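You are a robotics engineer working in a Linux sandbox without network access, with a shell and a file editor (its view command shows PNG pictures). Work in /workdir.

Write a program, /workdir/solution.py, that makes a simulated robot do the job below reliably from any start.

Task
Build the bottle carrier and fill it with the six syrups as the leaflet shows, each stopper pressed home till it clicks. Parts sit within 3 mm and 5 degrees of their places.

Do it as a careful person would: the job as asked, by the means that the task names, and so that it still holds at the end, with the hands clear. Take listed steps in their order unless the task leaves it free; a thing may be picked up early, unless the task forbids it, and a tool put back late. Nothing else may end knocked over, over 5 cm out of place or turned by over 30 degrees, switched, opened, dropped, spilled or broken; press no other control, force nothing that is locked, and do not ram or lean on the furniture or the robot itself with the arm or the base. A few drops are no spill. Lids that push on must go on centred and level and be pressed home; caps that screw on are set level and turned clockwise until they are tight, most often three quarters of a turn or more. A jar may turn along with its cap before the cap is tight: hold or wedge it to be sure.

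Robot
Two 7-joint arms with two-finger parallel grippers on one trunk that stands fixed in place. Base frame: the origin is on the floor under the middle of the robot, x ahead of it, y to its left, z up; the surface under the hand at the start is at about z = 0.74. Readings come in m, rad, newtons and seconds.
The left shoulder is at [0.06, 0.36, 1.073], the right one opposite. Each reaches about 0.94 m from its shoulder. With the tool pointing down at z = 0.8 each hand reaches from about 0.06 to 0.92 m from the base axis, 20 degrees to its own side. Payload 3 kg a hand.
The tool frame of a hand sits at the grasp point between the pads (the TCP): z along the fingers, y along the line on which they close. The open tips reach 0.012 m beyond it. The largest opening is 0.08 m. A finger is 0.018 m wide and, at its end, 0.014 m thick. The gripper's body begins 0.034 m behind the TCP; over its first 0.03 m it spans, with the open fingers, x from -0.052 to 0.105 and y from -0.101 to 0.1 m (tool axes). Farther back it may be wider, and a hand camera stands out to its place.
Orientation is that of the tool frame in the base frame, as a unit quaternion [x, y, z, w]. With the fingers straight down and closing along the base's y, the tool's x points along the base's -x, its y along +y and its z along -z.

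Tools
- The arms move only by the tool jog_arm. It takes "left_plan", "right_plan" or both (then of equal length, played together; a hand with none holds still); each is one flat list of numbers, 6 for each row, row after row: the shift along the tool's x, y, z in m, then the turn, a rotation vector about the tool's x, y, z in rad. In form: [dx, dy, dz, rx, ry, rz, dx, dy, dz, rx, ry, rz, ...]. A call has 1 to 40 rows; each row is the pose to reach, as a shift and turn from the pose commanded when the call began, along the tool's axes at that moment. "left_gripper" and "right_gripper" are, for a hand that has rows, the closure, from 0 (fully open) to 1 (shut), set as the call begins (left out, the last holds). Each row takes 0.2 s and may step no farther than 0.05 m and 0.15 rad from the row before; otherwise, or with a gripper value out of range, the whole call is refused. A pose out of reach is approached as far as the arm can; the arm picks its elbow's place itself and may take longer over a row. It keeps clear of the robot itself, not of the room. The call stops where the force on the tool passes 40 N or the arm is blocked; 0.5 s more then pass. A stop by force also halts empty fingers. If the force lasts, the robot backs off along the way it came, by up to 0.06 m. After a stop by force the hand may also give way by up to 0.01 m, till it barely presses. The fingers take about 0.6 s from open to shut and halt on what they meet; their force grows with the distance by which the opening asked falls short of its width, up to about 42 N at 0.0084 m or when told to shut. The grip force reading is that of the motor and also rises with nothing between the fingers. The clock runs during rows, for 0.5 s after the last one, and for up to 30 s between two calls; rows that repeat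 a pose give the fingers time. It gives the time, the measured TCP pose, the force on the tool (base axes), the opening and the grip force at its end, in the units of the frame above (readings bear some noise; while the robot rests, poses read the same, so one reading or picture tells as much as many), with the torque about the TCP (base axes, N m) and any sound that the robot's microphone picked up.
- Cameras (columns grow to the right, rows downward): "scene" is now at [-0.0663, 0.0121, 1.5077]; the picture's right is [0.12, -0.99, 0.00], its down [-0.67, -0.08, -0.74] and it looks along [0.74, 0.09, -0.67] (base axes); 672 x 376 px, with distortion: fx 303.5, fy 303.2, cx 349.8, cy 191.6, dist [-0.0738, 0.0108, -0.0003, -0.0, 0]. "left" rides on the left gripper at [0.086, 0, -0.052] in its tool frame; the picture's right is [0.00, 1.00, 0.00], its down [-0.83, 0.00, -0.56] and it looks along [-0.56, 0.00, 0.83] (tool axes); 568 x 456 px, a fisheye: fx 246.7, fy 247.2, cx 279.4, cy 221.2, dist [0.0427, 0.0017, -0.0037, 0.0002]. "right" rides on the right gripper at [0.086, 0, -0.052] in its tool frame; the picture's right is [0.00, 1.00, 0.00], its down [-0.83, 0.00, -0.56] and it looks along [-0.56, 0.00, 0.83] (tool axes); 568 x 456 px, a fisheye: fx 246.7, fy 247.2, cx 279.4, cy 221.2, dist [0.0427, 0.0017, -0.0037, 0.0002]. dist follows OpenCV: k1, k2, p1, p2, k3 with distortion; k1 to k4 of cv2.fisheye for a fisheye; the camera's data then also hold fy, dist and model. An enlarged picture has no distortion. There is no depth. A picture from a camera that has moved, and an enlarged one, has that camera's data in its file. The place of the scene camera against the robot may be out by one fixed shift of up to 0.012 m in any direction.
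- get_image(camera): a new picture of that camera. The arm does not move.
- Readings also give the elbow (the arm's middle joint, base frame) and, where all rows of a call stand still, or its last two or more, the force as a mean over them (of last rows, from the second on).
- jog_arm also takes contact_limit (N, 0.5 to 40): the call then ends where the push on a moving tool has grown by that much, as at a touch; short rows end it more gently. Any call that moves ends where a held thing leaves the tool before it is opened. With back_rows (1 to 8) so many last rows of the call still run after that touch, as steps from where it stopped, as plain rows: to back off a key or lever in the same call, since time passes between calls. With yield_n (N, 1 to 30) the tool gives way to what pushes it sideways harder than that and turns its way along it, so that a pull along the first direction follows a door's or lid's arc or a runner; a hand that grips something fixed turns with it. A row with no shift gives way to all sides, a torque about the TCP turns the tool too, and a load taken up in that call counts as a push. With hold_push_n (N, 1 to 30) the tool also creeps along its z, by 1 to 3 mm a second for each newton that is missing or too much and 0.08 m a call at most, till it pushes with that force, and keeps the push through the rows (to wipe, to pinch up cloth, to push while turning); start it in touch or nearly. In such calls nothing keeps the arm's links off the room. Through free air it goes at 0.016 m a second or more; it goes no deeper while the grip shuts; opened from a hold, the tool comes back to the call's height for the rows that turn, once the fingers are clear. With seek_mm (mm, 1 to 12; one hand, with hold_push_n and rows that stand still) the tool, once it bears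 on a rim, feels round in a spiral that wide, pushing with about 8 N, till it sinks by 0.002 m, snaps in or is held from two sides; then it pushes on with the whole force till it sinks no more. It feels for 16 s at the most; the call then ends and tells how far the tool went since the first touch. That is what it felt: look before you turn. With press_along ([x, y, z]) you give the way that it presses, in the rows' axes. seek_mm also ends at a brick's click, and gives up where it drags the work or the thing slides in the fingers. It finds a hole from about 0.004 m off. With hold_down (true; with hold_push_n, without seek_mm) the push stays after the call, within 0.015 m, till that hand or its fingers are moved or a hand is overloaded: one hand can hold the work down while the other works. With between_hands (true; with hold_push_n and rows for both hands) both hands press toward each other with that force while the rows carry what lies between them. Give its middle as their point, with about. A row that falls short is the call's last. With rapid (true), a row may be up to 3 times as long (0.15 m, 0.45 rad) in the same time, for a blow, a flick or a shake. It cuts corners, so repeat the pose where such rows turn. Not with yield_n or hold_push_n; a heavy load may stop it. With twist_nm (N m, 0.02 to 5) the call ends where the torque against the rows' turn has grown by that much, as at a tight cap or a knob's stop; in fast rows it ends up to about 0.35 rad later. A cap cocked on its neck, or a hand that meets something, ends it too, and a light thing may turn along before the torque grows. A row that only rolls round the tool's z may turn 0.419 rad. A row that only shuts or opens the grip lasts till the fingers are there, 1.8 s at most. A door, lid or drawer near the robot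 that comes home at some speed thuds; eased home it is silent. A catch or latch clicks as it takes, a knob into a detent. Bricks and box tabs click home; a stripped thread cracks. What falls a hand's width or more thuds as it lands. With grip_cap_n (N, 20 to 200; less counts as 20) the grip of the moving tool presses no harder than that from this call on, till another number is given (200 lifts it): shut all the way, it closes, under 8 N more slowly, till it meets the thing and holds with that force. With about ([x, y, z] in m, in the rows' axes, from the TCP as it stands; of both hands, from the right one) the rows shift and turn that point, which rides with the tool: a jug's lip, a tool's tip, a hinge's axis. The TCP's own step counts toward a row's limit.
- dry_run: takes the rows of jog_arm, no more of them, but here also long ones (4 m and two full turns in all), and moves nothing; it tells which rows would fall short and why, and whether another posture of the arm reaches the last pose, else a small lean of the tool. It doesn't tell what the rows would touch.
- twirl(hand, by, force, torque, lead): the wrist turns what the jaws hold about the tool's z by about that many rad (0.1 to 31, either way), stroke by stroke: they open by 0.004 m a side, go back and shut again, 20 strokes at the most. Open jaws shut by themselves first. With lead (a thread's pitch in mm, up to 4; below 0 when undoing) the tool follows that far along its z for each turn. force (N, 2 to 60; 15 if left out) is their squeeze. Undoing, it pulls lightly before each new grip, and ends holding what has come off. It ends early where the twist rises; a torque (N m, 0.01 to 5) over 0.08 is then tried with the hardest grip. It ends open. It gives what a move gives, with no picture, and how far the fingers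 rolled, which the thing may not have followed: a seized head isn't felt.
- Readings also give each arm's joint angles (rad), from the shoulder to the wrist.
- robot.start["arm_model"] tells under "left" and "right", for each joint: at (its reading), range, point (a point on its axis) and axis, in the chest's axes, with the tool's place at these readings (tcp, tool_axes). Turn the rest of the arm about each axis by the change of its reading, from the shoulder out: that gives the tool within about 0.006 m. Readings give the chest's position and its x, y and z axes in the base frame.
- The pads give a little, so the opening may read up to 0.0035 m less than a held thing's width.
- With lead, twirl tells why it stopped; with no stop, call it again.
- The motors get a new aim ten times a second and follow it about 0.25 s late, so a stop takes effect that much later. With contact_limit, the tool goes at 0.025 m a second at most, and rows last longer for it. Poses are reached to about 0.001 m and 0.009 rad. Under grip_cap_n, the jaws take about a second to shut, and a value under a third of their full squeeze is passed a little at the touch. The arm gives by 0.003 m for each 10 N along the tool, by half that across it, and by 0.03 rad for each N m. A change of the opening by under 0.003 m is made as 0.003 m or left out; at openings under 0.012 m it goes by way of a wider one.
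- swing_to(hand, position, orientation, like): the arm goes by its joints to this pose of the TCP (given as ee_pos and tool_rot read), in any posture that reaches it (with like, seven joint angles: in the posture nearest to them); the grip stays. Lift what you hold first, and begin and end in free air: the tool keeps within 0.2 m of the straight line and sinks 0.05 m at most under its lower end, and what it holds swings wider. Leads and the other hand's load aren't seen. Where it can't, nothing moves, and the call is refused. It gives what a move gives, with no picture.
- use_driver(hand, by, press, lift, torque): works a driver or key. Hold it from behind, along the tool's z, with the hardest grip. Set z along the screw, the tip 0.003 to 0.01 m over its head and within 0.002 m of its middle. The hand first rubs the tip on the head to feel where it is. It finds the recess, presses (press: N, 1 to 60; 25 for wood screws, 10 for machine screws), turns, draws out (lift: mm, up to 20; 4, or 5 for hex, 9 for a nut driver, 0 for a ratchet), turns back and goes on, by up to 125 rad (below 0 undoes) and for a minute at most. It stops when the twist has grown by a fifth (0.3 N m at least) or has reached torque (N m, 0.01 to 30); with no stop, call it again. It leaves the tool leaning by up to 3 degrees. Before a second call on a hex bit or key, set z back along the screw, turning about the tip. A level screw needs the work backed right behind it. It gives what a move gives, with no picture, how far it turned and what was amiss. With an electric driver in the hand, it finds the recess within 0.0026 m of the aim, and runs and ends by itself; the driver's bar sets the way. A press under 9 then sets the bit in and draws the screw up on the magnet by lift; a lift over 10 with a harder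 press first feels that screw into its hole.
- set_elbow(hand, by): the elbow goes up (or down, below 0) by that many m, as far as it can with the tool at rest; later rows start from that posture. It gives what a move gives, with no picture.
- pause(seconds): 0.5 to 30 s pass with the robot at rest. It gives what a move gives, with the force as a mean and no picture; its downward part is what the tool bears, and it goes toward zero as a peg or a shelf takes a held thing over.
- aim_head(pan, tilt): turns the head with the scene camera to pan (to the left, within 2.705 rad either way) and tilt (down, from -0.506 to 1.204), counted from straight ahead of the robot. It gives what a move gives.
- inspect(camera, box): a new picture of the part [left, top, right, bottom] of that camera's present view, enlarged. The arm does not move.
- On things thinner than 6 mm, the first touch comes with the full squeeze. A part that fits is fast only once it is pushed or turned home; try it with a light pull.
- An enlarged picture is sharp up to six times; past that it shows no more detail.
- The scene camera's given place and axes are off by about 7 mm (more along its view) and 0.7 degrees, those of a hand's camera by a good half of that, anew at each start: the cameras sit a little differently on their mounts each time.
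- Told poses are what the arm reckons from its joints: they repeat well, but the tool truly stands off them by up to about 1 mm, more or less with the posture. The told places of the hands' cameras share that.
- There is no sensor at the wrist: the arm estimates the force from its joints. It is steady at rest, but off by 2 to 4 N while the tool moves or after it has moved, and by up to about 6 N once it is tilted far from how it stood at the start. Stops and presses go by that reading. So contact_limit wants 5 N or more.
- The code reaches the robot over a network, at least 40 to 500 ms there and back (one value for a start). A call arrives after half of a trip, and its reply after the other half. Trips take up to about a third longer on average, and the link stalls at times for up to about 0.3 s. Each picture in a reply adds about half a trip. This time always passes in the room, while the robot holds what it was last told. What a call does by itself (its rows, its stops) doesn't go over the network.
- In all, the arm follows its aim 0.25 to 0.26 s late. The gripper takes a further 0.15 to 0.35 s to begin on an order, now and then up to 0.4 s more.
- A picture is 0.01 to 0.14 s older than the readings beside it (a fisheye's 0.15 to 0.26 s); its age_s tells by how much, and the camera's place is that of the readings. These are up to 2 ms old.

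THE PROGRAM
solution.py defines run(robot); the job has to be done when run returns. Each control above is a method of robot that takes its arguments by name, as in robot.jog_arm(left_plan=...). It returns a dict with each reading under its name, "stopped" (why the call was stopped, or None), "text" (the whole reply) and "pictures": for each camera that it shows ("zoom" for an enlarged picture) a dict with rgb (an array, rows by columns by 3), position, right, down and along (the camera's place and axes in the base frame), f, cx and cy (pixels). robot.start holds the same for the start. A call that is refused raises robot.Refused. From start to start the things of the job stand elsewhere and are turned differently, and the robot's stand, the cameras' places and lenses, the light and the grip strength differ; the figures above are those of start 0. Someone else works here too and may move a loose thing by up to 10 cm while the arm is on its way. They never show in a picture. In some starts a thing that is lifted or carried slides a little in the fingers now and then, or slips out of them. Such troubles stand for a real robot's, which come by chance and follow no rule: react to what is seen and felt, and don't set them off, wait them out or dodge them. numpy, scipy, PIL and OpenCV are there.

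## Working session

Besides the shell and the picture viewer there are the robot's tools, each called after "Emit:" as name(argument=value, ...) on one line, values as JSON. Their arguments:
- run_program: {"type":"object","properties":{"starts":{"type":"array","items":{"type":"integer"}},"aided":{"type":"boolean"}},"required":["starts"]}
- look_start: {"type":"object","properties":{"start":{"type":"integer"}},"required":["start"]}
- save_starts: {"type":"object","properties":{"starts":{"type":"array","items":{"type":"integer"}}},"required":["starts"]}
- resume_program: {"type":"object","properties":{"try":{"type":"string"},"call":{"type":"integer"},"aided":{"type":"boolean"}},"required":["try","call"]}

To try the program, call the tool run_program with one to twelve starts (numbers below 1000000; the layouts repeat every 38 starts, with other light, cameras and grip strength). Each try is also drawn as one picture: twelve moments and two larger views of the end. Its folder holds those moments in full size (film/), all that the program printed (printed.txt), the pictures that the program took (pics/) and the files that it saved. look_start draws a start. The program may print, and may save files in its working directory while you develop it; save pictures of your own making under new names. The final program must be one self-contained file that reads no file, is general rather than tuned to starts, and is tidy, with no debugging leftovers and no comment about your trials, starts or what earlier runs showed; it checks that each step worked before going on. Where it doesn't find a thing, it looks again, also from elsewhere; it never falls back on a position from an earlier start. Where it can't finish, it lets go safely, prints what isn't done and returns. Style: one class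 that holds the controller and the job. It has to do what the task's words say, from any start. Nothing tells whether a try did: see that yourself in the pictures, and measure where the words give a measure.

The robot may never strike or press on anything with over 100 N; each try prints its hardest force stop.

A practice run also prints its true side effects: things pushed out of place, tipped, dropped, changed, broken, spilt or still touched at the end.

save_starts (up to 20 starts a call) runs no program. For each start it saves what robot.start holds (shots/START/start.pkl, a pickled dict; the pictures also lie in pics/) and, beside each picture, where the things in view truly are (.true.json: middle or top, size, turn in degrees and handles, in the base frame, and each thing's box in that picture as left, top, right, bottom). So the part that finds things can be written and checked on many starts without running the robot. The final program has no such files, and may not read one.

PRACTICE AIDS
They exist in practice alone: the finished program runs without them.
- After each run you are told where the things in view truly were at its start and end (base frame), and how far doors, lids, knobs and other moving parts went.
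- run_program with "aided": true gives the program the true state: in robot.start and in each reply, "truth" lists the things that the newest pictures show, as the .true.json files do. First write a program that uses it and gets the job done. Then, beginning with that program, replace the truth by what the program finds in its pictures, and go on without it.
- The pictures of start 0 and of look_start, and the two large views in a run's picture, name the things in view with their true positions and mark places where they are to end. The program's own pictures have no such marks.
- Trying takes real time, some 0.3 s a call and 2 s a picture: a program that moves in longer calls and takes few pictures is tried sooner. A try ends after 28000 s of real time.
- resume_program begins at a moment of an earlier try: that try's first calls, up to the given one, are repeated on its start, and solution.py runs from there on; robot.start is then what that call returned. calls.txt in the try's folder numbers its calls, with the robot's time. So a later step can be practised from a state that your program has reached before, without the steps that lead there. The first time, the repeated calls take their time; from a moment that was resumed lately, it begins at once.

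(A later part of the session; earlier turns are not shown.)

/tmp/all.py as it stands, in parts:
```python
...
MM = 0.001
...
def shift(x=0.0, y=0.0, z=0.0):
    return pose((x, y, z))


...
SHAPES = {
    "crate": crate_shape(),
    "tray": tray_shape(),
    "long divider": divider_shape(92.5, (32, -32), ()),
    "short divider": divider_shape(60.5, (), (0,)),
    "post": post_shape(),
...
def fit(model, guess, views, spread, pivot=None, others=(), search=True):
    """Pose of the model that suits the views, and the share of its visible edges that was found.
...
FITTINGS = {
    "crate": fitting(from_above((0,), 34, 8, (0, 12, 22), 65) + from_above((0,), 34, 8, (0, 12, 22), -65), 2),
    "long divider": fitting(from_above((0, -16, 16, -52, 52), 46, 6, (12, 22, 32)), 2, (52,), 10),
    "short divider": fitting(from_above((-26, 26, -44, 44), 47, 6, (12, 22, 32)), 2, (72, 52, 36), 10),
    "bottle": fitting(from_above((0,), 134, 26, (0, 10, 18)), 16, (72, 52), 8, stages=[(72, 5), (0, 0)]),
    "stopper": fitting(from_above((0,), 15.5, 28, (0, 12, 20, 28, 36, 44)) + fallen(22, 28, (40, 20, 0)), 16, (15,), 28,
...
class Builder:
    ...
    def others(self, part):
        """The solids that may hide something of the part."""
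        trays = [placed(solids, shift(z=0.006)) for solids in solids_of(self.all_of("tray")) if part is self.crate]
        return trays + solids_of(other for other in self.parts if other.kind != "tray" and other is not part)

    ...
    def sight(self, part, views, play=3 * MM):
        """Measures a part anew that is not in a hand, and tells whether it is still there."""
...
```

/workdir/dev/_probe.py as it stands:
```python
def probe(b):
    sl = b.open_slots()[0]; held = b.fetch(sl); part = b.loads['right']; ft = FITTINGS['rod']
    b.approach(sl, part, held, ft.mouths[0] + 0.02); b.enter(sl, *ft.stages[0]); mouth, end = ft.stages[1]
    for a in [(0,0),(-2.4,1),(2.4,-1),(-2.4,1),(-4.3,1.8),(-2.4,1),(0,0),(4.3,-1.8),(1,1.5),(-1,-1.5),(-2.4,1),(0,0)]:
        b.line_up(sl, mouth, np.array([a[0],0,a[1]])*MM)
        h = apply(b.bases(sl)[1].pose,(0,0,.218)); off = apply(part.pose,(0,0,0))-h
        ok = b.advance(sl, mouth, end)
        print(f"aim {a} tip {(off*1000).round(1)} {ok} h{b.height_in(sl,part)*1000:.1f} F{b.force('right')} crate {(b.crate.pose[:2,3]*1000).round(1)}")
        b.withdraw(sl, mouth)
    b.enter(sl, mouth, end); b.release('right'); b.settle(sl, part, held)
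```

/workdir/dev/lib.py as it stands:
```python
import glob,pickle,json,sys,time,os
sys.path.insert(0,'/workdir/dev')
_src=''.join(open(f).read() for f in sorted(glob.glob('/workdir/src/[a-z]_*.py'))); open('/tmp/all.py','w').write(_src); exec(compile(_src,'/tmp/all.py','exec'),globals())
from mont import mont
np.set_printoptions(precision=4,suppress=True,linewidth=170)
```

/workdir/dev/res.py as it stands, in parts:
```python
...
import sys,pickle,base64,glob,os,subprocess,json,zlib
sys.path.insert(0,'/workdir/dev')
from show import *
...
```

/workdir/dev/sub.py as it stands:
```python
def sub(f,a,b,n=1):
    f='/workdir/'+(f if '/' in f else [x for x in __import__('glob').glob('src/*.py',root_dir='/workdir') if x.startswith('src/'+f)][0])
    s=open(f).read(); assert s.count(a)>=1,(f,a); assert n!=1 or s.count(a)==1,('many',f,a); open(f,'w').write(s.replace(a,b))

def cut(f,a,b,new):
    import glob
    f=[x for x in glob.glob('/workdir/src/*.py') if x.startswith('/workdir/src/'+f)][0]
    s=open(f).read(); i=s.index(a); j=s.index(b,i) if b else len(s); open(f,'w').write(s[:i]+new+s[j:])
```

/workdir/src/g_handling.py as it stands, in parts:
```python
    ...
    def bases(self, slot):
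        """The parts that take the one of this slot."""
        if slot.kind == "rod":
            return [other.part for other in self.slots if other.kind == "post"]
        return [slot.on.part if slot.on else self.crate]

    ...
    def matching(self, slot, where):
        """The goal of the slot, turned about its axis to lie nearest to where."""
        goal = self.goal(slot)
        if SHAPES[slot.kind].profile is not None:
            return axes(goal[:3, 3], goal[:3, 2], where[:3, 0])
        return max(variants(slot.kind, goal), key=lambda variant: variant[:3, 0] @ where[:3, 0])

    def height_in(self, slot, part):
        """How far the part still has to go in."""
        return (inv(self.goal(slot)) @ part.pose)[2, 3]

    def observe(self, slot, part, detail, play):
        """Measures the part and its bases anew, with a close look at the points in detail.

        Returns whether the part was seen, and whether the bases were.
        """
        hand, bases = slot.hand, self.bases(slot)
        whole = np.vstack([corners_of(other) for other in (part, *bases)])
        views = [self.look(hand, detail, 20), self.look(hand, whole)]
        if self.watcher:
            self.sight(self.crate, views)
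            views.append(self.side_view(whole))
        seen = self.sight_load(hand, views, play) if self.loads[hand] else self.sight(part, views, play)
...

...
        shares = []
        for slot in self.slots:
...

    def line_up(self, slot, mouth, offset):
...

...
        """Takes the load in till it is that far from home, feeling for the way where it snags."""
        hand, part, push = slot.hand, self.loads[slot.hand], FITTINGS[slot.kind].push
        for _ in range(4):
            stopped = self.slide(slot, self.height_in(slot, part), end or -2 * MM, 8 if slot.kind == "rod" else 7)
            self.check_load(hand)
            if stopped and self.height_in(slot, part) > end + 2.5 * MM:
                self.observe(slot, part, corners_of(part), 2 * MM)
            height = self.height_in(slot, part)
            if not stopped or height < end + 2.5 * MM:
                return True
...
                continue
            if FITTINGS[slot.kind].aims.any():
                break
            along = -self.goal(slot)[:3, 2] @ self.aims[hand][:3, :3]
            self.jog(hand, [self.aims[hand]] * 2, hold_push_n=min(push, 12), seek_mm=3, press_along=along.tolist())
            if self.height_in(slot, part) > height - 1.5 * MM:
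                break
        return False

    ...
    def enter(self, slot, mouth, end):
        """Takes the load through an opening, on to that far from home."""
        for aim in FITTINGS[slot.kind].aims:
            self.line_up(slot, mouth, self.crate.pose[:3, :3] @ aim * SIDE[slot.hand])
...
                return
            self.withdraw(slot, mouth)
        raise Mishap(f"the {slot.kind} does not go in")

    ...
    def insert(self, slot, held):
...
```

```bash
cd /workdir && cat src/a_geometry.py src/b_shapes.py
```

```text
"""Builds the bottle carrier as its leaflet shows and fills it with the six syrups.

Every part is found by matching its known outline to pictures of the hand cameras, which are
first calibrated on the fingers. Poses are 4 x 4 matrices in the base frame. The frame of a part
has its origin at the end that goes in first, and its z points back along the way in.
"""
from contextlib import suppress
from functools import cache
from itertools import chain, product
from types import SimpleNamespace as Record

import cv2
import numpy as np
from scipy.spatial.transform import Rotation

MM = 0.001
PI = np.pi
TABLE = 0.74
OPENING = 0.08
SWIVEL = 0.75
X, Y, Z = np.eye(3)
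HANDS = ("left", "right")
SIDE = {"left": 1, "right": -1}
OTHER = {"left": "right", "right": "left"}
inv, norm = np.linalg.inv, np.linalg.norm


# ---------------------------------------------------------------------------------- geometry

def pose(place=(0, 0, 0), rotvec=(0, 0, 0)):
    matrix = np.eye(4)
    matrix[:3, :3] = cv2.Rodrigues(np.array(rotvec, float))[0]
    matrix[:3, 3] = place
    return matrix


def shift(x=0.0, y=0.0, z=0.0):
    return pose((x, y, z))


def turn(axis, angle):
    return pose(rotvec=np.multiply(axis, angle))


def axes(place, z, x):
    """The pose at place whose z axis is z and whose x axis lies as near to x as it can."""
    z = unit(np.asarray(z, float))
    y = unit(np.cross(z, x))
    matrix = pose(place)
    matrix[:3, :3] = np.column_stack([np.cross(y, z), y, z])
    return matrix


def unit(vectors):
    return vectors / np.maximum(norm(vectors, axis=-1, keepdims=True), 1e-12)


def apply(matrix, points):
    return np.asarray(points) @ matrix[:3, :3].T + matrix[:3, 3]


def rotvec_of(matrix):
    return Rotation.from_matrix(matrix[:3, :3]).as_rotvec()


def heading_of(matrix):
    return np.arctan2(matrix[1, 0], matrix[0, 0])


def box_corners(low, high):
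    return np.stack(np.meshgrid(*zip(low, high)), -1).reshape(-1, 3)


def raised(matrix, height):
    """The same pose, lifted to at least that height."""
    return shift(z=max(0.0, height - matrix[2, 3])) @ matrix


def tool_pose(coords):
    """Tool pose from place, lean (a level rotation vector) and twist about the upright."""
    return pose(coords[:3], (*coords[3:5], 0)) @ turn(Z, coords[5]) @ turn(Y, PI)


def tool_coords(hand, tool):
    """Inverse of tool_pose. The twist is unwrapped so as to lie in the range of the wrist."""
    lean = unit(np.cross(-Z, tool[:3, 2])) * np.arccos(np.clip(-tool[2, 2], -1, 1))
    twist = heading_of(pose(rotvec=-lean) @ tool @ turn(Y, PI))
    middle = middle_twist(hand, tool)
    return np.r_[tool[:3, 3], lean[:2], middle + (twist - middle + PI) % (2 * PI) - PI]


def path_between(hand, start, end, step, turn_step=0.11):
    """Tool poses in equal steps after start up to end, with the wrist kept inside its range."""
    first, last = tool_coords(hand, start), tool_coords(hand, end)
    if norm(rotvec_of(inv(start) @ end)) < 0.5:
        last[5] = first[5] + (last[5] - first[5] + PI) % (2 * PI) - PI
    change = last - first
    count = np.ceil(max(norm(change[:3]) / step, (norm(change[3:5]) + abs(change[5])) / turn_step, 1))
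    return [tool_pose(first + change * (i + 1) / count) for i in range(int(count))]


def shoulder_of(hand):
    return np.array([0.06, 0.36 * SIDE[hand], 1.073])


def wrist_offset(hand, tool):
    return apply(tool, (0, 0, -0.207)) - shoulder_of(hand)


def middle_twist(hand, tool):
    offset = wrist_offset(hand, tool)
    return np.arctan2(offset[1], offset[0]) - SIDE[hand] * PI / 4


def stretch(hand, tool):
    """Distance from shoulder to wrist at this pose; the straight arm measures 0.719 m."""
    offset = wrist_offset(hand, tool)
    along = offset @ tool[:3, 2]
    return np.hypot(np.sqrt(offset @ offset - along ** 2) - 0.088, along)


def arm_posture(hand, tool, swivel=SWIVEL):
    """Place of the elbow and pose of the wrist, with the elbow swung outward from the top by swivel."""
    upper_arm, forearm = 0.3266, 0.3927
    offset = back = -wrist_offset(hand, tool)
    for _ in range(4):
        wrist = 0.088 * axes(offset, tool[:3, 2], back)[:3, 0] - offset
        along = min(upper_arm, (upper_arm ** 2 - forearm ** 2 + wrist @ wrist) / (2 * norm(wrist)))
        out = (axes(wrist, wrist, Z) @ turn(Z, -SIDE[hand] * swivel))[:3, 0]
        elbow = along * unit(wrist) + np.sqrt(upper_arm ** 2 - along ** 2) * out
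        back = elbow + 0.1 * out - wrist
    inward = np.cross(back, tool[:3, 2]) * SIDE[hand]
    return shoulder_of(hand) + elbow, axes(shoulder_of(hand) + wrist, inward, -back)


def wrist_angles(hand, tool):
    """How far the wrist is bent to the inner side of the forearm (a sine), and rolled from its middle."""
    elbow, wrist = arm_posture(hand, tool)
    hinge = unit(np.cross(elbow - shoulder_of(hand), wrist[:3, 0]))
    x, y, _ = wrist[:3, 2] @ tool[:3, :3]
    twist = SIDE[hand] * (tool_coords(hand, tool)[5] - middle_twist(hand, tool))
    roll = np.arctan2(x, -SIDE[hand] * y) + PI / 4
    return hinge @ np.cross(wrist[:3, 0], tool[:3, 2]), twist + (roll - twist + PI) % (2 * PI) - PI


# ------------------------------------------------------------------------------------ solids
# A set of solids is a pair of arrays: the inverse of each one's pose, and its three half sizes
# with a flag that makes a cylinder about z of the box.

def block(xs, ys, zs):
    low, high = np.sort([xs, ys, zs], axis=1).T * MM
    return pose(-(low + high) / 2)[None], np.r_[(high - low) / 2, 0][None]


def cylinder(radius, zs):
    frames, sizes = block((-radius, radius), (-radius, radius), zs)
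    return frames, sizes + (0, 0, 0, 1)


def union(*solids):
    return tuple(np.concatenate(arrays) for arrays in zip(*solids))


def placed(solids, matrix):
    return solids[0] @ inv(matrix), solids[1]


def local_points(solids, points):
    return points @ solids[0][:, :3, :3].transpose(0, 2, 1) + solids[0][:, None, :3, 3]


def distance_to(solids, points):
    """Signed distance of each point from the nearest solid."""
    local, sizes = local_points(solids, points), solids[1][:, None]
    outside = np.abs(local) - sizes[..., :3]
    radial = norm(local[..., :2], axis=2) - sizes[..., 0]
    is_round = sizes[..., 3] > 0
    outside[..., 0] = np.where(is_round, radial, outside[..., 0])
    outside[..., 1] = np.where(is_round, -1.0, outside[..., 1])
    return (norm(np.maximum(outside, 0), axis=2) + np.minimum(outside.max(2), 0)).min(0)


def clearance(solids, points, horizon=0.05):
    """Least distance between the points and the solids, counted up to the horizon."""
    middles = inv(solids[0])[:, :3, 3]
    reach = (np.abs(solids[0][:, :3, :3]) * solids[1][:, :3, None]).sum(1) + horizon
    near = ((middles - reach < points.max(0)) & (middles + reach > points.min(0))).all(1)
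    return min(horizon, distance_to([array[near] for array in solids], points).min()) if near.any() else horizon


def hidden_by(solids, points, eye):
    """Which points have a solid between them and the eye."""
    start = local_points(solids, points)
    ray = local_points(solids, eye[None]) - start
    ray[np.abs(ray) < 1e-9] = 1e-9
    half = solids[1][:, None, :3] - 0.4 * MM
    near, far = (-np.sign(ray) * half - start) / ray, (np.sign(ray) * half - start) / ray
    square = (ray[..., :2] ** 2).sum(2)
    closest = -(start[..., :2] * ray[..., :2]).sum(2) / square
    inside = closest ** 2 - ((start[..., :2] ** 2).sum(2) - half[..., 0] ** 2) / square
    chord = np.sign(inside) * np.sqrt(np.abs(inside))
    is_round = solids[1][:, None, 3] > 0
    near = np.maximum(near[..., 2], np.where(is_round, closest - chord, near[..., :2].max(2)))
    far = np.minimum(far[..., 2], np.where(is_round, closest + chord, far[..., :2].min(2)))
    return ((far > np.maximum(near, 0)) & (near < 1)).any(0)


def surface_points(solids, spacing=15 * MM):
    points = []
    for frame, size in zip(*solids):
        steps = [np.linspace(-1, 1, int(np.ceil(2 * half / spacing)) + 1) for half in size[:3]]
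        grid = np.stack(np.meshgrid(*steps), -1).reshape(-1, 3)
        grid = grid[np.abs(grid).max(1) == 1]
        if size[3]:
            grid[:, :2] = unit(grid[:, :2]) * np.abs(grid[:, :2]).max(1, keepdims=True)
        points.append(apply(inv(frame), grid * size[:3]))
    return np.vstack(points)


# ------------------------------------------------------------------------------------ shapes
# Edges are arrays of samples, each with a point, a tangent and the normals of its two faces.
# Sizes are given in mm.

def line(start, end, first, second, spacing=4.0):
    start, end = np.array(start, float), np.array(end, float)
    count = max(1, round(norm(end - start) / spacing))
    points = start + np.outer((np.arange(count) + 0.5) / count, end - start)
    return np.array([[p * MM, unit(end - start), first, second] for p in points], float)


def circle(radius, z, first, second, count=32):
    """A round edge about the z axis; first and second are normals as (outward, along z)."""
    angles = (np.arange(count) + 0.5) * 2 * PI / count
    out = np.column_stack([np.cos(angles), np.sin(angles), 0 * angles])
    return np.stack([(out * radius + Z * z) * MM, np.cross(Z, out),
                     out * first[0] + Z * first[1], out * second[0] + Z * second[1]], 1)


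def moved(edges, matrix):
    result = edges @ matrix[:3, :3].T
    result[:, 0] += matrix[:3, 3]
    return result


def prism(section, ys, ends=True, spacing=4.0):
    """Edges of a section, given anticlockwise in x and z, that is drawn out along y."""
    corners = np.array([(x, 0, z) for x, z in section], float)
    following = np.roll(corners, -1, 0)
    normals = unit(np.cross(Y, following - corners))
    edges = []
    for i, (corner, after, normal) in enumerate(zip(corners, following, normals)):
        if normals[i - 1] @ (after - corner) < 0:
            edges.append(line(corner + Y * ys[0], corner + Y * ys[1], normals[i - 1], normal,
                              min(spacing, (ys[1] - ys[0]) / 3)))
        for y, face in zip(ys, (-Y, Y)) if ends else ():
            edges.append(line(corner + Y * y, after + Y * y, face, normal, spacing))
    return np.vstack(edges)


def rims(profile):
    """The convex round edges of a solid whose profile is a list of (radius, z)."""
    steps = unit(np.diff(profile, axis=0))
    normals = steps[:, ::-1] * (1, -1)
    return np.vstack([circle(*profile[i], normals[i - 1], normals[i])
                      for i in range(1, len(steps)) if normals[i - 1] @ steps[i] < 0])


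def limbs(profile, eye):
    """The edges at which the sides of a round solid turn away from the eye."""
    edges, eye = [np.empty((0, 4, 3))], eye / MM
    toward, distance = np.arctan2(eye[1], eye[0]), np.hypot(eye[0], eye[1])
    for (r0, z0), (r1, z1) in zip(profile, profile[1:]):
        if z1 - z0 < 2:
            continue
        cosine = (r0 + (r1 - r0) / (z1 - z0) * (eye[2] - z0)) / max(distance, 1e-9)
        for sign in (-1, 1) if abs(cosine) < 1 else ():
            angle = toward + sign * np.arccos(cosine)
            out = np.array([np.cos(angle), np.sin(angle), 0])
            start, end = out * r0 + Z * z0, out * r1 + Z * z1
            sight = unit(eye - start)
            edges.append(line(start, end, sight, -sight, np.clip((z1 - z0) / 12, 1.2, 5)))
    return np.vstack(edges)


def shape(solids, edges=None, profile=None, creases=True):
    edges = rims(profile) if edges is None else edges
    low, high = np.sort(edges[:, 0], axis=0)[[0, -1]]
    frame, size = max(zip(*solids), key=lambda solid: solid[1][:3].prod())
    core = np.random.default_rng(0).uniform(-1, 1, (40, 3)) * np.where(size[:3] > 0.03, 0.93, 0.55) * size[:3]
    return Record(solids=solids, edges=edges, profile=profile, creases=creases, corners=box_corners(low, high),
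                  middle=(low + high) / 2, points=surface_points(solids, 12 * MM), core=apply(inv(frame), core))


def crate_shape():
    def wall(x0, x1, bevel):
        return [(x0, 0), (x1, 0), (x1, 60 - bevel), (x1 - bevel, 60), (x0 + bevel, 60), (x0, 60 - bevel)]

    def above(edges, height):
        return edges[edges[:, 0, 2] > height * MM]

    side = moved(prism(wall(61, 69, 1.2), (-116, 116), False), turn(Z, PI / 2))
    half = np.vstack([
        side[(side[:, 0, 2] > 0.05) | (side[:, 0, 1] > 0.065)],
        above(prism(wall(93.4, 97.4, 1.2), (-59, 59), False), 50),
        above(moved(prism(wall(25.4, 60, 1.2), (-109, -99), False, 2), turn(Z, PI / 2)), 50),
        above(moved(prism(wall(-60, -25.4, 1.2), (-109, -99), False, 2), turn(Z, PI / 2)), 50),
        line((110.2, -24, 60), (110.2, 24, 60), -X, Z, 3),
        line((118, -60, 60), (118, 60, 60), X, Z, 3), line((118, -67, 0), (118, 67, 0), X, -Z),
        line((118, 69, 2), (118, 69, 57), X, Y), line((118, -69, 2), (118, -69, 57), X, -Y),
        moved(circle(4.5, 118, (0, 1), (0, -1), 20), pose(Z * 0.038, Y * PI / 2))])
    solids = union(block((-118, 118), (61, 69), (0, 59)), block((93.4, 97.4), (-61, 61), (0, 59)),
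                   block((110.2, 118), (-61, 61), (0, 60)), block((97, 111), (25.4, 61), (0, 59)),
                   block((97, 111), (-25.4, -61), (0, 59)))
    return shape(union(solids, placed(solids, turn(Z, PI)), block((-118, 118), (-69, 69), (0, 8))),
                 np.vstack([half, moved(half, turn(Z, PI))]), creases=False)


def divider_shape(half, top_slots, bottom_slots):
    bottom = [(x + dx, z) for x in bottom_slots for dx, z in
              ((-5.4, 0), (-3.4, 2), (-3.4, 36), (3.4, 36), (3.4, 2), (5.4, 0))]
    top = [(x + dx, z) for x in top_slots for dx, z in
           ((5.4, 72), (3.4, 70), (3.4, 36), (-3.4, 36), (-3.4, 70), (-5.4, 72))]
    section = [(-half, 0), *bottom, (half, 0), (half, 58), (half - 4, 68), (half - 14, 72), *top,
               (14 - half, 72), (4 - half, 68), (-half, 58)]
    solids = union(block((-half, half), (-3, 3), (0, 58)), block((10 - half, half - 10), (-3, 3), (0, 70.5)))
    return shape(solids, prism(section, (-3, 3)))


def post_shape():
    edges = [prism([(-6, 0), (6, 0), (6, 240), (-6, 240)], (-25, 25), spacing=5.0)]
    for radius, height, count in ((4.7, 30, 20), (8.7, 218, 32)):
        for sign in (-1, 1):
            hole = circle(radius, 6, (0, 1), (-1, 0), count)
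            edges.append(moved(hole, shift(z=height * MM) @ turn(Y, sign * PI / 2)))
    return shape(block((-6, 6), (-25, 25), (0, 240)), np.vstack(edges))


def bottle_shape():
    profile = [(0, 0), (24, 0), (27, 4), (27, 98), (23, 114), (13, 129), (13, 165), (0, 165)]
    edges = np.vstack([circle(13, 165, (0, 1), (1, 0), 48), circle(10.3, 165, (0, 1), (-1, 0), 32),
                       circle(27, 4, (1, 0), (0.8, -0.6))])
    return shape(union(cylinder(27, (0, 105)), cylinder(20, (105, 122)), cylinder(13, (122, 164))), edges, profile)


def tray_shape():
    outline = [(-170, 0), (170, 0), (170, 12), (-170, 12)]
    edges = np.vstack([prism(outline, (-125, 125), False, 8),
                       moved(prism([(x * 145 / 170, z) for x, z in outline], (-150, 150), False, 8), turn(Z, PI / 2))])
    rim = union(block((-170, 170), (141, 145), (0, 12)), block((166, 170), (-145, 145), (0, 12)))
    solids = union(rim, placed(rim, turn(Z, PI)), block((-170, 170), (-145, 145), (0, 4)))
    return shape(solids, edges[edges[:, 0, 2] > 0], creases=True)


def finger_shape(gap):
    """The edges of both fingers that their camera sees, in the tool frame."""
    corners = np.array([
        (7.93, -0.21, 9.76), (7.98, 9.75, 9.91), (8.74, 9.4, -5.9), (8.71, -0.21, -5.82), (-8.73, 0, -5.85),
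        (-8.81, 7.87, -6), (8.58, 8.22, -6.32), (9.91, 17.52, -22.47), (8.26, 14.4, 9.67), (8.13, 14.6, -6.19),
        (8.45, 15.74, -6.09), (9.96, 25.41, -22.76), (10.01, 25.39, -30.06), (-9.47, 8.46, -6.75),
        (-10.68, 16.17, -20.06)]) + Y * gap / 2 / MM
    pairs = ((0, 1), (1, 2), (2, 3), (4, 5), (1, 8), (8, 9), (10, 11), (11, 12), (6, 7), (13, 14))
    edges = np.vstack([line(0.88 * corners[a] + 0.12 * corners[b], 0.12 * corners[a] + 0.88 * corners[b], X, -X, 0.9)
                       for a, b in pairs])
    return shape(block((0, 0), (0, 0), (90, 90)), np.vstack([edges, edges * (1, -1, 1)]))


def finger_solids(gap):
    inner = gap / 2 / MM
    finger = union(block((-9, 9), (inner, inner + 14.6), (-6, 12)),
                   block((-10, 10), (inner + 8, inner + 21), (-15, -6)),
                   block((-10.5, 10.5), (inner + 11, inner + 26), (-35, -15)))
    return union(finger, placed(finger, turn(Z, PI)))


def finger_points(gap):
    finger = ONE_FINGER + Y * gap / 2
    return np.vstack([finger, -finger * (1, 1, -1)])


def forearm_points(hand, tool):
    return apply(arm_posture(hand, tool)[1], FOREARM_POINTS)


ONE_FINGER = surface_points(tuple(array[:3] for array in finger_solids(0)), 6 * MM)
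TABLE_TOP = block((400, 1400), (-1000, 1000), (600, TABLE / MM))
HAND_BODY = union(block((-21, 21), (-101, 101), (-105, -35)), block((-52, -21), (-22, 22), (-90, -45)))
CAMERA_BODY = union(placed(block((-15, 15), (-17, 17), (-12, 14)), pose((0.088, 0, -0.055), Y * -0.6)),
                    block((20, 80), (-8, 8), (-105, -60)))
WRIST = union(cylinder(48, (-160, -105)), cylinder(85, (-290, -160)))
HAND_POINTS = np.vstack([surface_points(union(HAND_BODY, CAMERA_BODY), 12 * MM), surface_points(WRIST, 25 * MM)])
FOREARM_POINTS = surface_points(union(cylinder(56, (-45, 125)), block((-200, 0), (-40, 40), (40, 125))), 22 * MM)
CAMERA_MOUNT = axes((0.086, 0, -0.052), (-0.5622, 0, 0.8271), Y)

SHAPES = {
    "crate": crate_shape(),
    "tray": tray_shape(),
    "long divider": divider_shape(92.5, (32, -32), ()),
    "short divider": divider_shape(60.5, (), (0,)),
    "post": post_shape(),
    "rod": shape(cylinder(7.6, (0.5, 249.5)), profile=[(0, 0), (6, 0), (8, 2), (8, 248), (6, 250), (0, 250)]),
    "bottle": bottle_shape(),
    "stopper": shape(union(cylinder(8.6, (1, 15)), cylinder(13.4, (15.5, 28.5))), profile=[
        (0, 0), (7.5, 0), (9, 2), (9, 15), (12.7, 15), (14, 16.3), (14, 27.7), (12.7, 29), (0, 29)]),
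    "peg": shape(union(cylinder(3.6, (1, 20)), cylinder(8.4, (20.5, 47.5))), profile=[
        (0, 0), (2.5, 0), (4, 3), (4, 20), (7.5, 20), (9, 21.5), (9, 46.5), (7.5, 48), (0, 48)]),
}
```

```bash
cd /workdir && python3 - <<'E'
import sys; sys.path.insert(0,'/workdir/dev')
from sub import sub,cut
sub('g','''        return seen, all([self.sight(base, views) for base in bases])
''','''        return seen, self.sight_posts(views) if slot.kind == "rod" else self.sight(bases[0], views)

    def sight_posts(self, views):
        """Measures how the posts lean in their sockets, and tells whether both were seen."""
        shares = []
        for slot in self.slots:
            if slot.kind == "post":
                upright, spread = self.matching(slot, slot.part.pose), [0.3 * MM] * 3 + [0.012] * 3
                slot.part.pose, share = fit(SHAPES["post"], upright, views, spread, upright @ shift(z=0.03), self.others(slot.part))
                shares.append(share)
        return min(shares) > 0.45
''')
sub('g','''        for post in self.bases(slot):
            self.sight(post, views)
''','''        self.sight_posts(views)
''')
sub('g','''            if FITTINGS[slot.kind].aims.any():
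                break
''','''            if slot.kind == "rod" and height < mouth - 3.5 * MM:
                continue
            if FITTINGS[slot.kind].aims.any():
                break
''')
sub('g','def advance(self, slot, end):','def advance(self, slot, mouth, end):')
sub('g','if self.advance(slot, end):','if self.advance(slot, mouth, end):')
sub('dev/_probe.py','b.advance(sl, end)','b.advance(sl, mouth, end)')
E
EXTRA=dev/_probe.py python3 dev/res.py 022_start49 586 "probe(b)"; cat dev/lg.sh
```

```text
1757 solution.py
022_start49 586
#!/bin/bash
# dev/lg.sh RUN from_call to_call : part of a log
f=$(ls -d /workdir/runs/$1*/ | head -1)log.txt
awk -v a=$2 -v b=$3 '/^#/{n=substr($1,2)+0} n>=a && n<=b' $f | grep -v '^ *File\|\^\^\|~~\|^end' | sed 's/  */ /g; s/ t[0-9.]* / /; s/\[ /[/g' | cut -c1-${4:-230}
```

Emit:
resume_program(try="022_start49", call=586, aided=true)

```text
start 49: the program ran to its end; ended at 1291 s after 180 calls; force stops 0; side effects: none; picture: runs/032_start49/film.png
truly, at the start (base frame, m): carrier crate middle [0.769, 0.086, 0.77], turned -19.0 degrees; handle post middle [0.778, -0.219, 0.762], turned -1.0 degrees; locking peg middle [0.613, -0.191, 0.761], turned -91.0 degrees; short divider middle [0.668, -0.064, 0.78], turned -1.0 degrees; handle post middle [0.749, -0.403, 0.746], turned 172.0 degrees; locking peg middle [0.612, -0.276, 0.761], turned -91.0 degrees; short divider middle [0.824, -0.067, 0.78], turned -1.0 degrees; long divider middle [0.775, -0.106, 0.78], turned -1.0 degrees; handle rod middle [0.774, -0.147, 0.764], turned -1.0 degrees; raspberry syrup bottle middle [0.611, 0.519, 0.826], turned -88.0 degrees; raspberry syrup bottle middle [0.791, 0.526, 0.826], turned -88.0 degrees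; quince syrup bottle middle [0.701, 0.523, 0.826], turned -88.0 degrees; quince syrup bottle middle [0.704, 0.428, 0.826], turned -88.0 degrees; mint syrup bottle middle [0.794, 0.431, 0.826], turned -88.0 degrees; mint syrup bottle middle [0.615, 0.424, 0.826], turned -88.0 degrees; cork stopper middle [0.612, 0.349, 0.758], turned -88.0 degrees
truly, at the end (base frame, m): carrier crate middle [0.645, 0.122, 0.77], turned -90.0 degrees; handle post middle [0.644, 0.226, 0.868], turned 90.0 degrees; locking peg middle [0.644, 0.245, 0.778], turned 90.0 degrees; short divider middle [0.644, 0.154, 0.784], turned 0.0 degrees; handle post middle [0.645, 0.019, 0.868], turned -90.0 degrees; locking peg middle [0.646, 0.0, 0.778], turned -90.0 degrees; short divider middle [0.645, 0.09, 0.784], turned 0.0 degrees; long divider middle [0.645, 0.122, 0.784], turned 90.0 degrees; handle rod middle [0.645, 0.123, 0.965], turned 90.0 degrees; raspberry syrup bottle middle [0.678, 0.187, 0.83], turned -156.0 degrees; raspberry syrup bottle middle [0.613, 0.186, 0.83], turned -155.0 degrees; quince syrup bottle middle [0.677, 0.122, 0.83], turned -110.0 degrees; quince syrup bottle middle [0.614, 0.122, 0.83], turned -132.0 degrees; mint syrup bottle middle [0.614, 0.058, 0.83], turned -134.0 degrees; mint syrup bottle middle [0.677, 0.058, 0.83], turned -111.0 degrees; cork stopper middle [0.677, 0.122, 0.913], turned -111.0 degrees
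aim (0, 0) tip [-0.6 -8.8  0.3] True h12.2 F[-0.1 -1.1 -0.6] crate [645.2 123.5] @621
aim (-2.4, 1) tip [-1.9 -8.8  0.6] True h12.3 F[-0.1 -0.3 -0.2] crate [645.  123.5] @631
aim (2.4, -1) tip [ 2.  -9.3 -1. ] False h25.2 F[-2.  -5.3 -0.6] crate [645.4 123.2] @644
aim (-2.4, 1) tip [-2.7 -8.5  1.2] True h12.2 F[-0.8 -2.4 -1.1] crate [645.3 123.2] @654
aim (-4.3, 1.8) tip [-4.9 -9.2  1.5] False h24.9 F[-1.9 -6.5 -1.3] crate [645.1 123.3] @667
aim (-2.4, 1) tip [-0.9 -8.6  0.7] True h12.3 F[-0.7 -2.   2.2] crate [644.9 123.4] @681
aim (0, 0) tip [-0.3 -9.  -0.3] True h12.1 F[-1.1 -0.9 -0.4] crate [645.  123.5] @691
aim (4.3, -1.8) tip [ 4.3 -9.1 -2.6] False h25.1 F[-1.  -4.4  0.4] crate [645.4 123.6] @704
aim (1, 1.5) tip [ 0.6 -8.2  1.3] True h12.7 F[-0.2 -2.1 -1.2] crate [645.2 123.3] @714
aim (-1, -1.5) tip [-1.4 -9.7 -1.6] False h25.4 F[-1.6 -4.3 -2.2] crate [644.8 123.5] @727
aim (-2.4, 1) tip [-2.7 -8.2  2.5] True h12.2 F[ 0.5 -2.4  1.7] crate [645.6 123.8] @737
aim (0, 0) tip [-0.2 -9.8 -0.1] True h11.8 F[-2.5 -1.6  0.1] crate [644.9 123.4] @747
```

```bash
cd /workdir && dev/lg.sh 032_start49 738 800 200 | tail -70; grep -h TRUE runs/0[23]*/log.txt | sed 's/.*\(ro[0-9.]*\(\[[^]]*\]\)\?\).*/\1/' | tr '\n' ' '
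```

```text
#738 r n8 [0.6455 -0.0268 0.966] F[-0.4 -0.3 2.7] g14.6/43.2 
 fit205 crate 0.92 d[-0.4 -0.2 0.6][-1. -0. -1.]
 fit207 crate side 0.88 d[-1.4 0.3 2.3][-1. 1. 3.]
 fit208 rod in hand 0.84 d[-0.1 -0. 0.1][0. 2. 0.]
 fit210 post in hand 0.82 d[-0.1 -0. 0.2][1. -12. -9.]
 fit211 post in hand 0.90 d[0. 0.1 -0.1][-5. 3. 5.]
#742 r n3 [0.6451 -0.0205 0.9666] F[-2.2 -1.4 -0.9] g14.6/42.7 {'cl': 7}
 fit212 crate 0.83 d[-0.2 -0.2 0.6][-0. -0. -1.]
 fit214 crate side 0.88 d[-1.3 0.3 2.2][-1. 1. 2.]
 fit215 rod in hand 0.87 d[0. 0. -0.][0. -1. 0.]
 fit217 post in hand 0.83 d[-0. -0. 0.3][0. 5. -8.]
 fit218 post in hand 0.87 d[0. 0. -0.2][-5. 3. 3.]
#746 r n1 [0.6451 -0.0204 0.9667] F[-2.2 -1.3 -0.9] g14.6/42.8 
#747 r n18 [0.6452 -0.0007 0.9666] F[-2.5 -1.6 0.1] g14.6/43.3 {'cl': 8}
!! aim (0, 0) tip [-0.2 -9.8 -0.1] True h11.8 F[-2.5 -1.6 0.1] crate [644.9 123.4]
#748 r n8 [0.6455 -0.0273 0.9666] F[-0.9 0.5 -2.0] g14.6/43.1 
 fit220 crate 0.92 d[0.4 0.2 0.6][-0. -0. 1.] FAR
 fit221 crate side 0.89 d[-1.4 0.2 2.3][-1. 1. 2.]
 fit222 rod in hand 0.86 d[-0. -0. -0.][0. -2. 1.]
 fit224 post in hand 0.85 d[0. -0. 0.2][0. 6. -9.]
 fit225 post in hand 0.90 d[0.1 0. -0.1][-4. 3. 6.]
#752 r n3 [0.6463 -0.0196 0.9674] F[-0.6 -1.5 -3.1] g14.6/43.5 {'cl': 7}
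 fit226 crate 0.83 d[0.1 0.1 0.4][-0. -0. -1.]
 fit228 crate side 0.88 d[-1.6 0.4 2.1][-1. 1. 1.]
 fit229 rod in hand 0.87 d[0. 0. -0.][-0. 1. -0.]
 fit231 post in hand 0.84 d[-0. -0. 0.3][1. 6. -8.]
 fit232 post in hand 0.88 d[0.1 -0. -0.1][-4. 4. 5.]
#756 r n1 [0.6452 -0.0198 0.9664] F[-1.0 -1.2 -2.7] g14.6/43.0 
#757 r n18 [0.6453 -0.0004 0.9665] F[-0.1 -2.0 -1.1] g14.6/43.0 {'cl': 8}
#758 r n5 [0.6453 -0.0005 0.9665] F[0.0 -2.0 -1.3] g24.8/0.1 {'g': 0.69}
#759 r n4 [0.6447 -0.0096 0.9997] F[-1.8 -2.2 -0.8] g24.8/0.1 
== watch @759 left
 fit233 crate side 0.89 d[-1.7 0.5 2.1][-1. 1. 1.]
 fit234 post 0.86 d[-0. -0.1 -0. ][4. -3. -12.]
 fit235 post 0.91 d[0.3 -0.2 -0.1][-5. 3. 2.]
 fit236 rod 0.92 d[0.1 -0. -1.5][0. -0. 0.]
error True [0.1 -0. 10.1][0. -0. 0.]
== press @760 rod rod 
#761 r n5 [0.6465 -0.0368 0.9955] F[-1.7 -2.2 0.0] g0.0/32.9 {'g': 1.0}
#762 r n9 [0.647 -0.0288 0.9662] F[-0.9 -2.4 -0.9] g0.0/33.3 {'cl': 8}
#763 r n10 [0.6473 -0.0115 0.9661] F[1.0 -2.4 -0.2] g0.0/32.9 {'cl': 12}
#764 r n6 [0.647 -0.0378 0.9999] F[0.0 -1.3 -0.8] g0.0/33.3 
== watch @764 left
 fit237 crate side 0.88 d[-1.7 0.3 2.2][-1. 1. 2.]
 fit238 post 0.89 d[-0. -0.1 0.1][5. -5. -16.]
 fit239 post 0.86 d[0.2 -0.1 -0.1][-6. -3. 2.]
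 fit240 rod 0.92 d[0.1 -0. -11.2][0. -0. 0.]
error True [0.1 0. -1. ][0. -0. 0.]
TRUE po1.0 pe1.4 sh1.0 po0.8 pe1.0 sh0.0 lo0.0 ro1.4 bo1.3 bo0.2 bo0.0 bo1.0 bo1.0 bo0.2
ro1.4 ro1.4 ro1.4 ro369.7[-278.7 -134.9 -202. ] ro359.5[-266.4 -132.4 -202. ] ro1.4 ro1.4 ro1.4 ro1.4 ro1.4 ro358.5[-269. -124. -202.] ro354.9[-266. -120. -202.] ro1.4 ro1.7 ro350.0[-256. -127. -202.] ro342.9[-240.4 -137.8 -202. ] ro360.3[-269. -129. -202.] ro360.3[-269. -129. -202.] ro1.4 ro1.0 ro37.1[-37.1  -2.2  -0. ] ro2.2[ 2.  0. -1.] ro1.4 
```

```bash
cd /workdir && python3 - <<'E'
import sys; sys.path.insert(0,'/workdir/dev')
from sub import sub,cut
sub('g','''beyond += min(self.height_in(slot, part), 2 * MM)''','''beyond += min(self.height_in(slot, part), MM if slot.kind == "rod" else 2 * MM)''')
E
awk 'length>120{print FILENAME": "FNR": "length}' src/*.py; python3 -m pyflakes --version 2>&1 | head -1; cat dev/sm.py; cat dev/fake.py | head -60
```

```text
src/d_search.py: 113: 121
src/e_grasps.py: 39: 138
src/e_grasps.py: 44: 121
src/e_grasps.py: 78: 133
src/f_robot.py: 110: 135
src/f_robot.py: 173: 123
src/f_robot.py: 238: 126
src/g_handling.py: 12: 124
src/g_handling.py: 15: 124
src/g_handling.py: 105: 122
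src/g_handling.py: 113: 129
src/g_handling.py: 246: 132
src/g_handling.py: 389: 126
src/g_handling.py: 411: 131
src/h_job.py: 22: 127
src/h_job.py: 28: 124
python3.13: No module named pyflakes
# python3 dev/sm.py RUN : one line of events for each slot of each start of the run
import sys,glob,re
for f in sorted(glob.glob(f'/workdir/runs/{int(sys.argv[1]):03d}_*/log.txt')):
    out=[]; peak=0
    for l in open(f):
        if l.startswith('== fill'): out.append('| '+l.split()[3][:2]+l.split()[2])
        elif l.startswith('== hand_over'): out.append('H')
        elif l.startswith('TRUE'): out.append('\n    '+l.strip())
        elif l.startswith('== drag'): out.append('DRAG')
        elif l.startswith('== press'): out.append('P')
        elif l.startswith('== put_down'): out.append('DOWN')
        elif l.startswith('!! Trouble'): out.append('<<'+l[12:70].strip()+'>>')
        elif l.startswith('error'):
            v=[float(x) for x in re.findall(r'-?\d+\.\d*',l)]
            if 'False' in l or max(map(abs,v[:3]))>1.4 or max(map(abs,v[3:]))>25: out.append(('?' if 'False' in l else 'e')+str(v).replace(' ',''))
        elif l.startswith('#'):
            if 'seek_mm' in l: out.append('S')
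            elif 'TOUCH' in l: out.append('t')
            if 'leant' in l or 'left the tool' in l or 'thud' in l or 'blocked' in l: out.append('!'+l.split()[0]+re.sub(r'.*g[-\d.]+/[-\d.]+ ','',l.strip())[:80])
        elif 'in hand' in l and 'fit' in l:
            v=[float(x) for x in re.findall(r'-?\d+\.\d*',l)]
            if max(map(abs,v[1:4]))>3 or max(map(abs,v[4:]))>45 or v[0]<.55: out.append('h'+str(v).replace(' ',''))
    print(f.split('/')[-2],' '.join(out).replace('.0,',',').replace('.0]',']'))
# kinematic stand-in: runs the whole job on surveyed layouts without physics or vision
from arm import *
import lib
class Robot:
    class Refused(Exception): pass
    def __init__(s):
        s.q={h:np.array(MODEL[h]['at']) for h in HANDS}; s.cmd={h:links(h,s.q[h])[2] for h in HANDS}; s.gap={h:.08 for h in HANDS}; s.t=0; s.n=0; s.ne=0; s.worst={}; s.tag=''
        s.start=dict(s.read(),pictures=None)
    def read(s):
        r=dict(stopped=None,heard='snap' if s.tag=='stopper' else None,text='')
        for h in HANDS:
            P,A,T=links(h,s.q[h]); r.update({h+'_ee_pos':T[:3,3],h+'_tool_rot':Rotation.from_matrix(T[:3,:3]).as_quat(),h+'_finger_gap':s.gap[h],h+'_force':[0,0,0],h+'_joint angles':list(s.q[h]),h+'_elbow':P[3]})
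        return r
    def note(s,k,v):
        if v<s.worst.get(k,(9,))[0]: s.worst[k]=(v,s.tag+str(s.idx))
    def jog_arm(s,**k):
        for h in HANDS:
            if h+'_plan' not in k: continue
            if h+'_gripper' in k: s.gap[h]=max((1-k[h+'_gripper'])*.08,s.width if k[h+'_gripper']==1 else 0)
            base=s.cmd[h]; rows=np.reshape(k[h+'_plan'],(-1,6)); s.t+=.2*len(rows)+.6; s.n+=1; assert len(rows)<=40
            for r in rows:
                G=base@pose(r[:3],r[3:]); d=inv(s.cmd[h])@G; assert norm(d[:3,3])<=.05 and norm(rotvec_of(d))<=.15,d
                far=norm(d[:3,3])>.003 or norm(rotvec_of(d))>.01
                s.cmd[h]=G; s.q[h]=goto(h,s.q[h],G); R=np.array(MODEL[h]['range'])
                if not far: continue
                m=np.minimum(s.q[h]-R[:,0],R[:,1]-s.q[h])
                for j in range(7): s.note(f'q{j+1}',m[j])
                parts=[p for p in s.b.parts if not any(p is l for l in s.b.loads.values()) and p.kind!='tray']
                s.note('fore',distance_to(forearm(h,s.q[h]),np.vstack([apply(p.pose,SHAPES[p.kind].points[::2]) for p in parts])).min())
                s.note('hand',clearance(s.b.obstacles(),apply(G,HAND_POINTS)))
                sw=swivel(h,s.q[h]); s.note('sw-',sw/100); s.note('sw+',-sw/100)
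        return s.read()
    def swing_to(s,hand,position,orientation,like):
        G=pose(position,Rotation.from_quat(orientation).as_rotvec()); q=np.array(like)
        q=follow(hand,q,G); s.q[hand]=q; s.cmd[hand]=G; return s.read()
    def set_elbow(s,hand,by):
        G=s.cmd[hand]; z=links(hand,s.q[hand])[0][3][2]+by; sg=np.sign(swivel(hand,s.q[hand]))
        sw=min(np.arange(0,2,.02),key=lambda a:abs(arm_posture(hand,G,sg*a)[0][2]-z)); s.q[hand]=set_swivel(hand,s.q[hand],sg*np.degrees(sw)); s.t+=2; s.n+=1; s.ne+=1; return s.read()
class B(Builder):
    def look(s,*a): return None
    def sight(s,*a): return True
    def sight_load(s,*a): return True
    def close_on(s,hand,part,held): s.robot.width=held.width; Builder.close_on(s,hand,part,held)
    def pick(s,p): s.robot.out.append(f"{p.part.kind[:2]}{p.cost:.1f}/{np.degrees(p.held.slope):.0f}"+(f'k{p.skew}' if p.skew else '')); Builder.pick(s,p)
    def side_view(s,p): return None
    def sight_rod(s,*a): return True
    def press(s,slot,part,held,beyond): s.robot.width=0; Builder.press(s,slot,part,held,beyond); part.pose=s.matching(slot,part.pose)
lib.fit=lambda m,g,*a,**k:(g,1.0); lib.log=lambda *a:0; lib.fmt=fmt
def play(parts,verbose=True):
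    r=Robot(); b=B(r); r.b=b; r.out=[]; r.idx=0; b.parts=parts; b.crate=b.parts[0]; t0=time.time()
    try:
        b.empty_hands(); b.park('left'); b.park('right'); r.worst={}; b.place_crate()
        for r.idx,sl in enumerate(b.slots): r.tag=sl.kind; b.fill(sl)
    except Mishap as m: r.out.append(f'XXX {m}')
    print(*r.out,f'{r.t:.0f}s/{r.n}/e{r.ne}/{time.time()-t0:.0f}s'); print('    ',*[f'{k}:{v*(1000 if k in("fore","hand") else 100):.0f}@{t}' for k,(v,t) in r.worst.items() if k[0]!='q' or v<.25])
if __name__=='__main__':
  for s in map(int,sys.argv[1:]):
    parts=pickle.load(open(f'/workdir/dev/parts{s}.pkl','rb'))
    for p in parts: p.pose=shift(z=max(0.0,TABLE-apply(p.pose,SHAPES[p.kind].points)[:,2].min()))@p.pose
    print(s,end=' '); play(parts)
```

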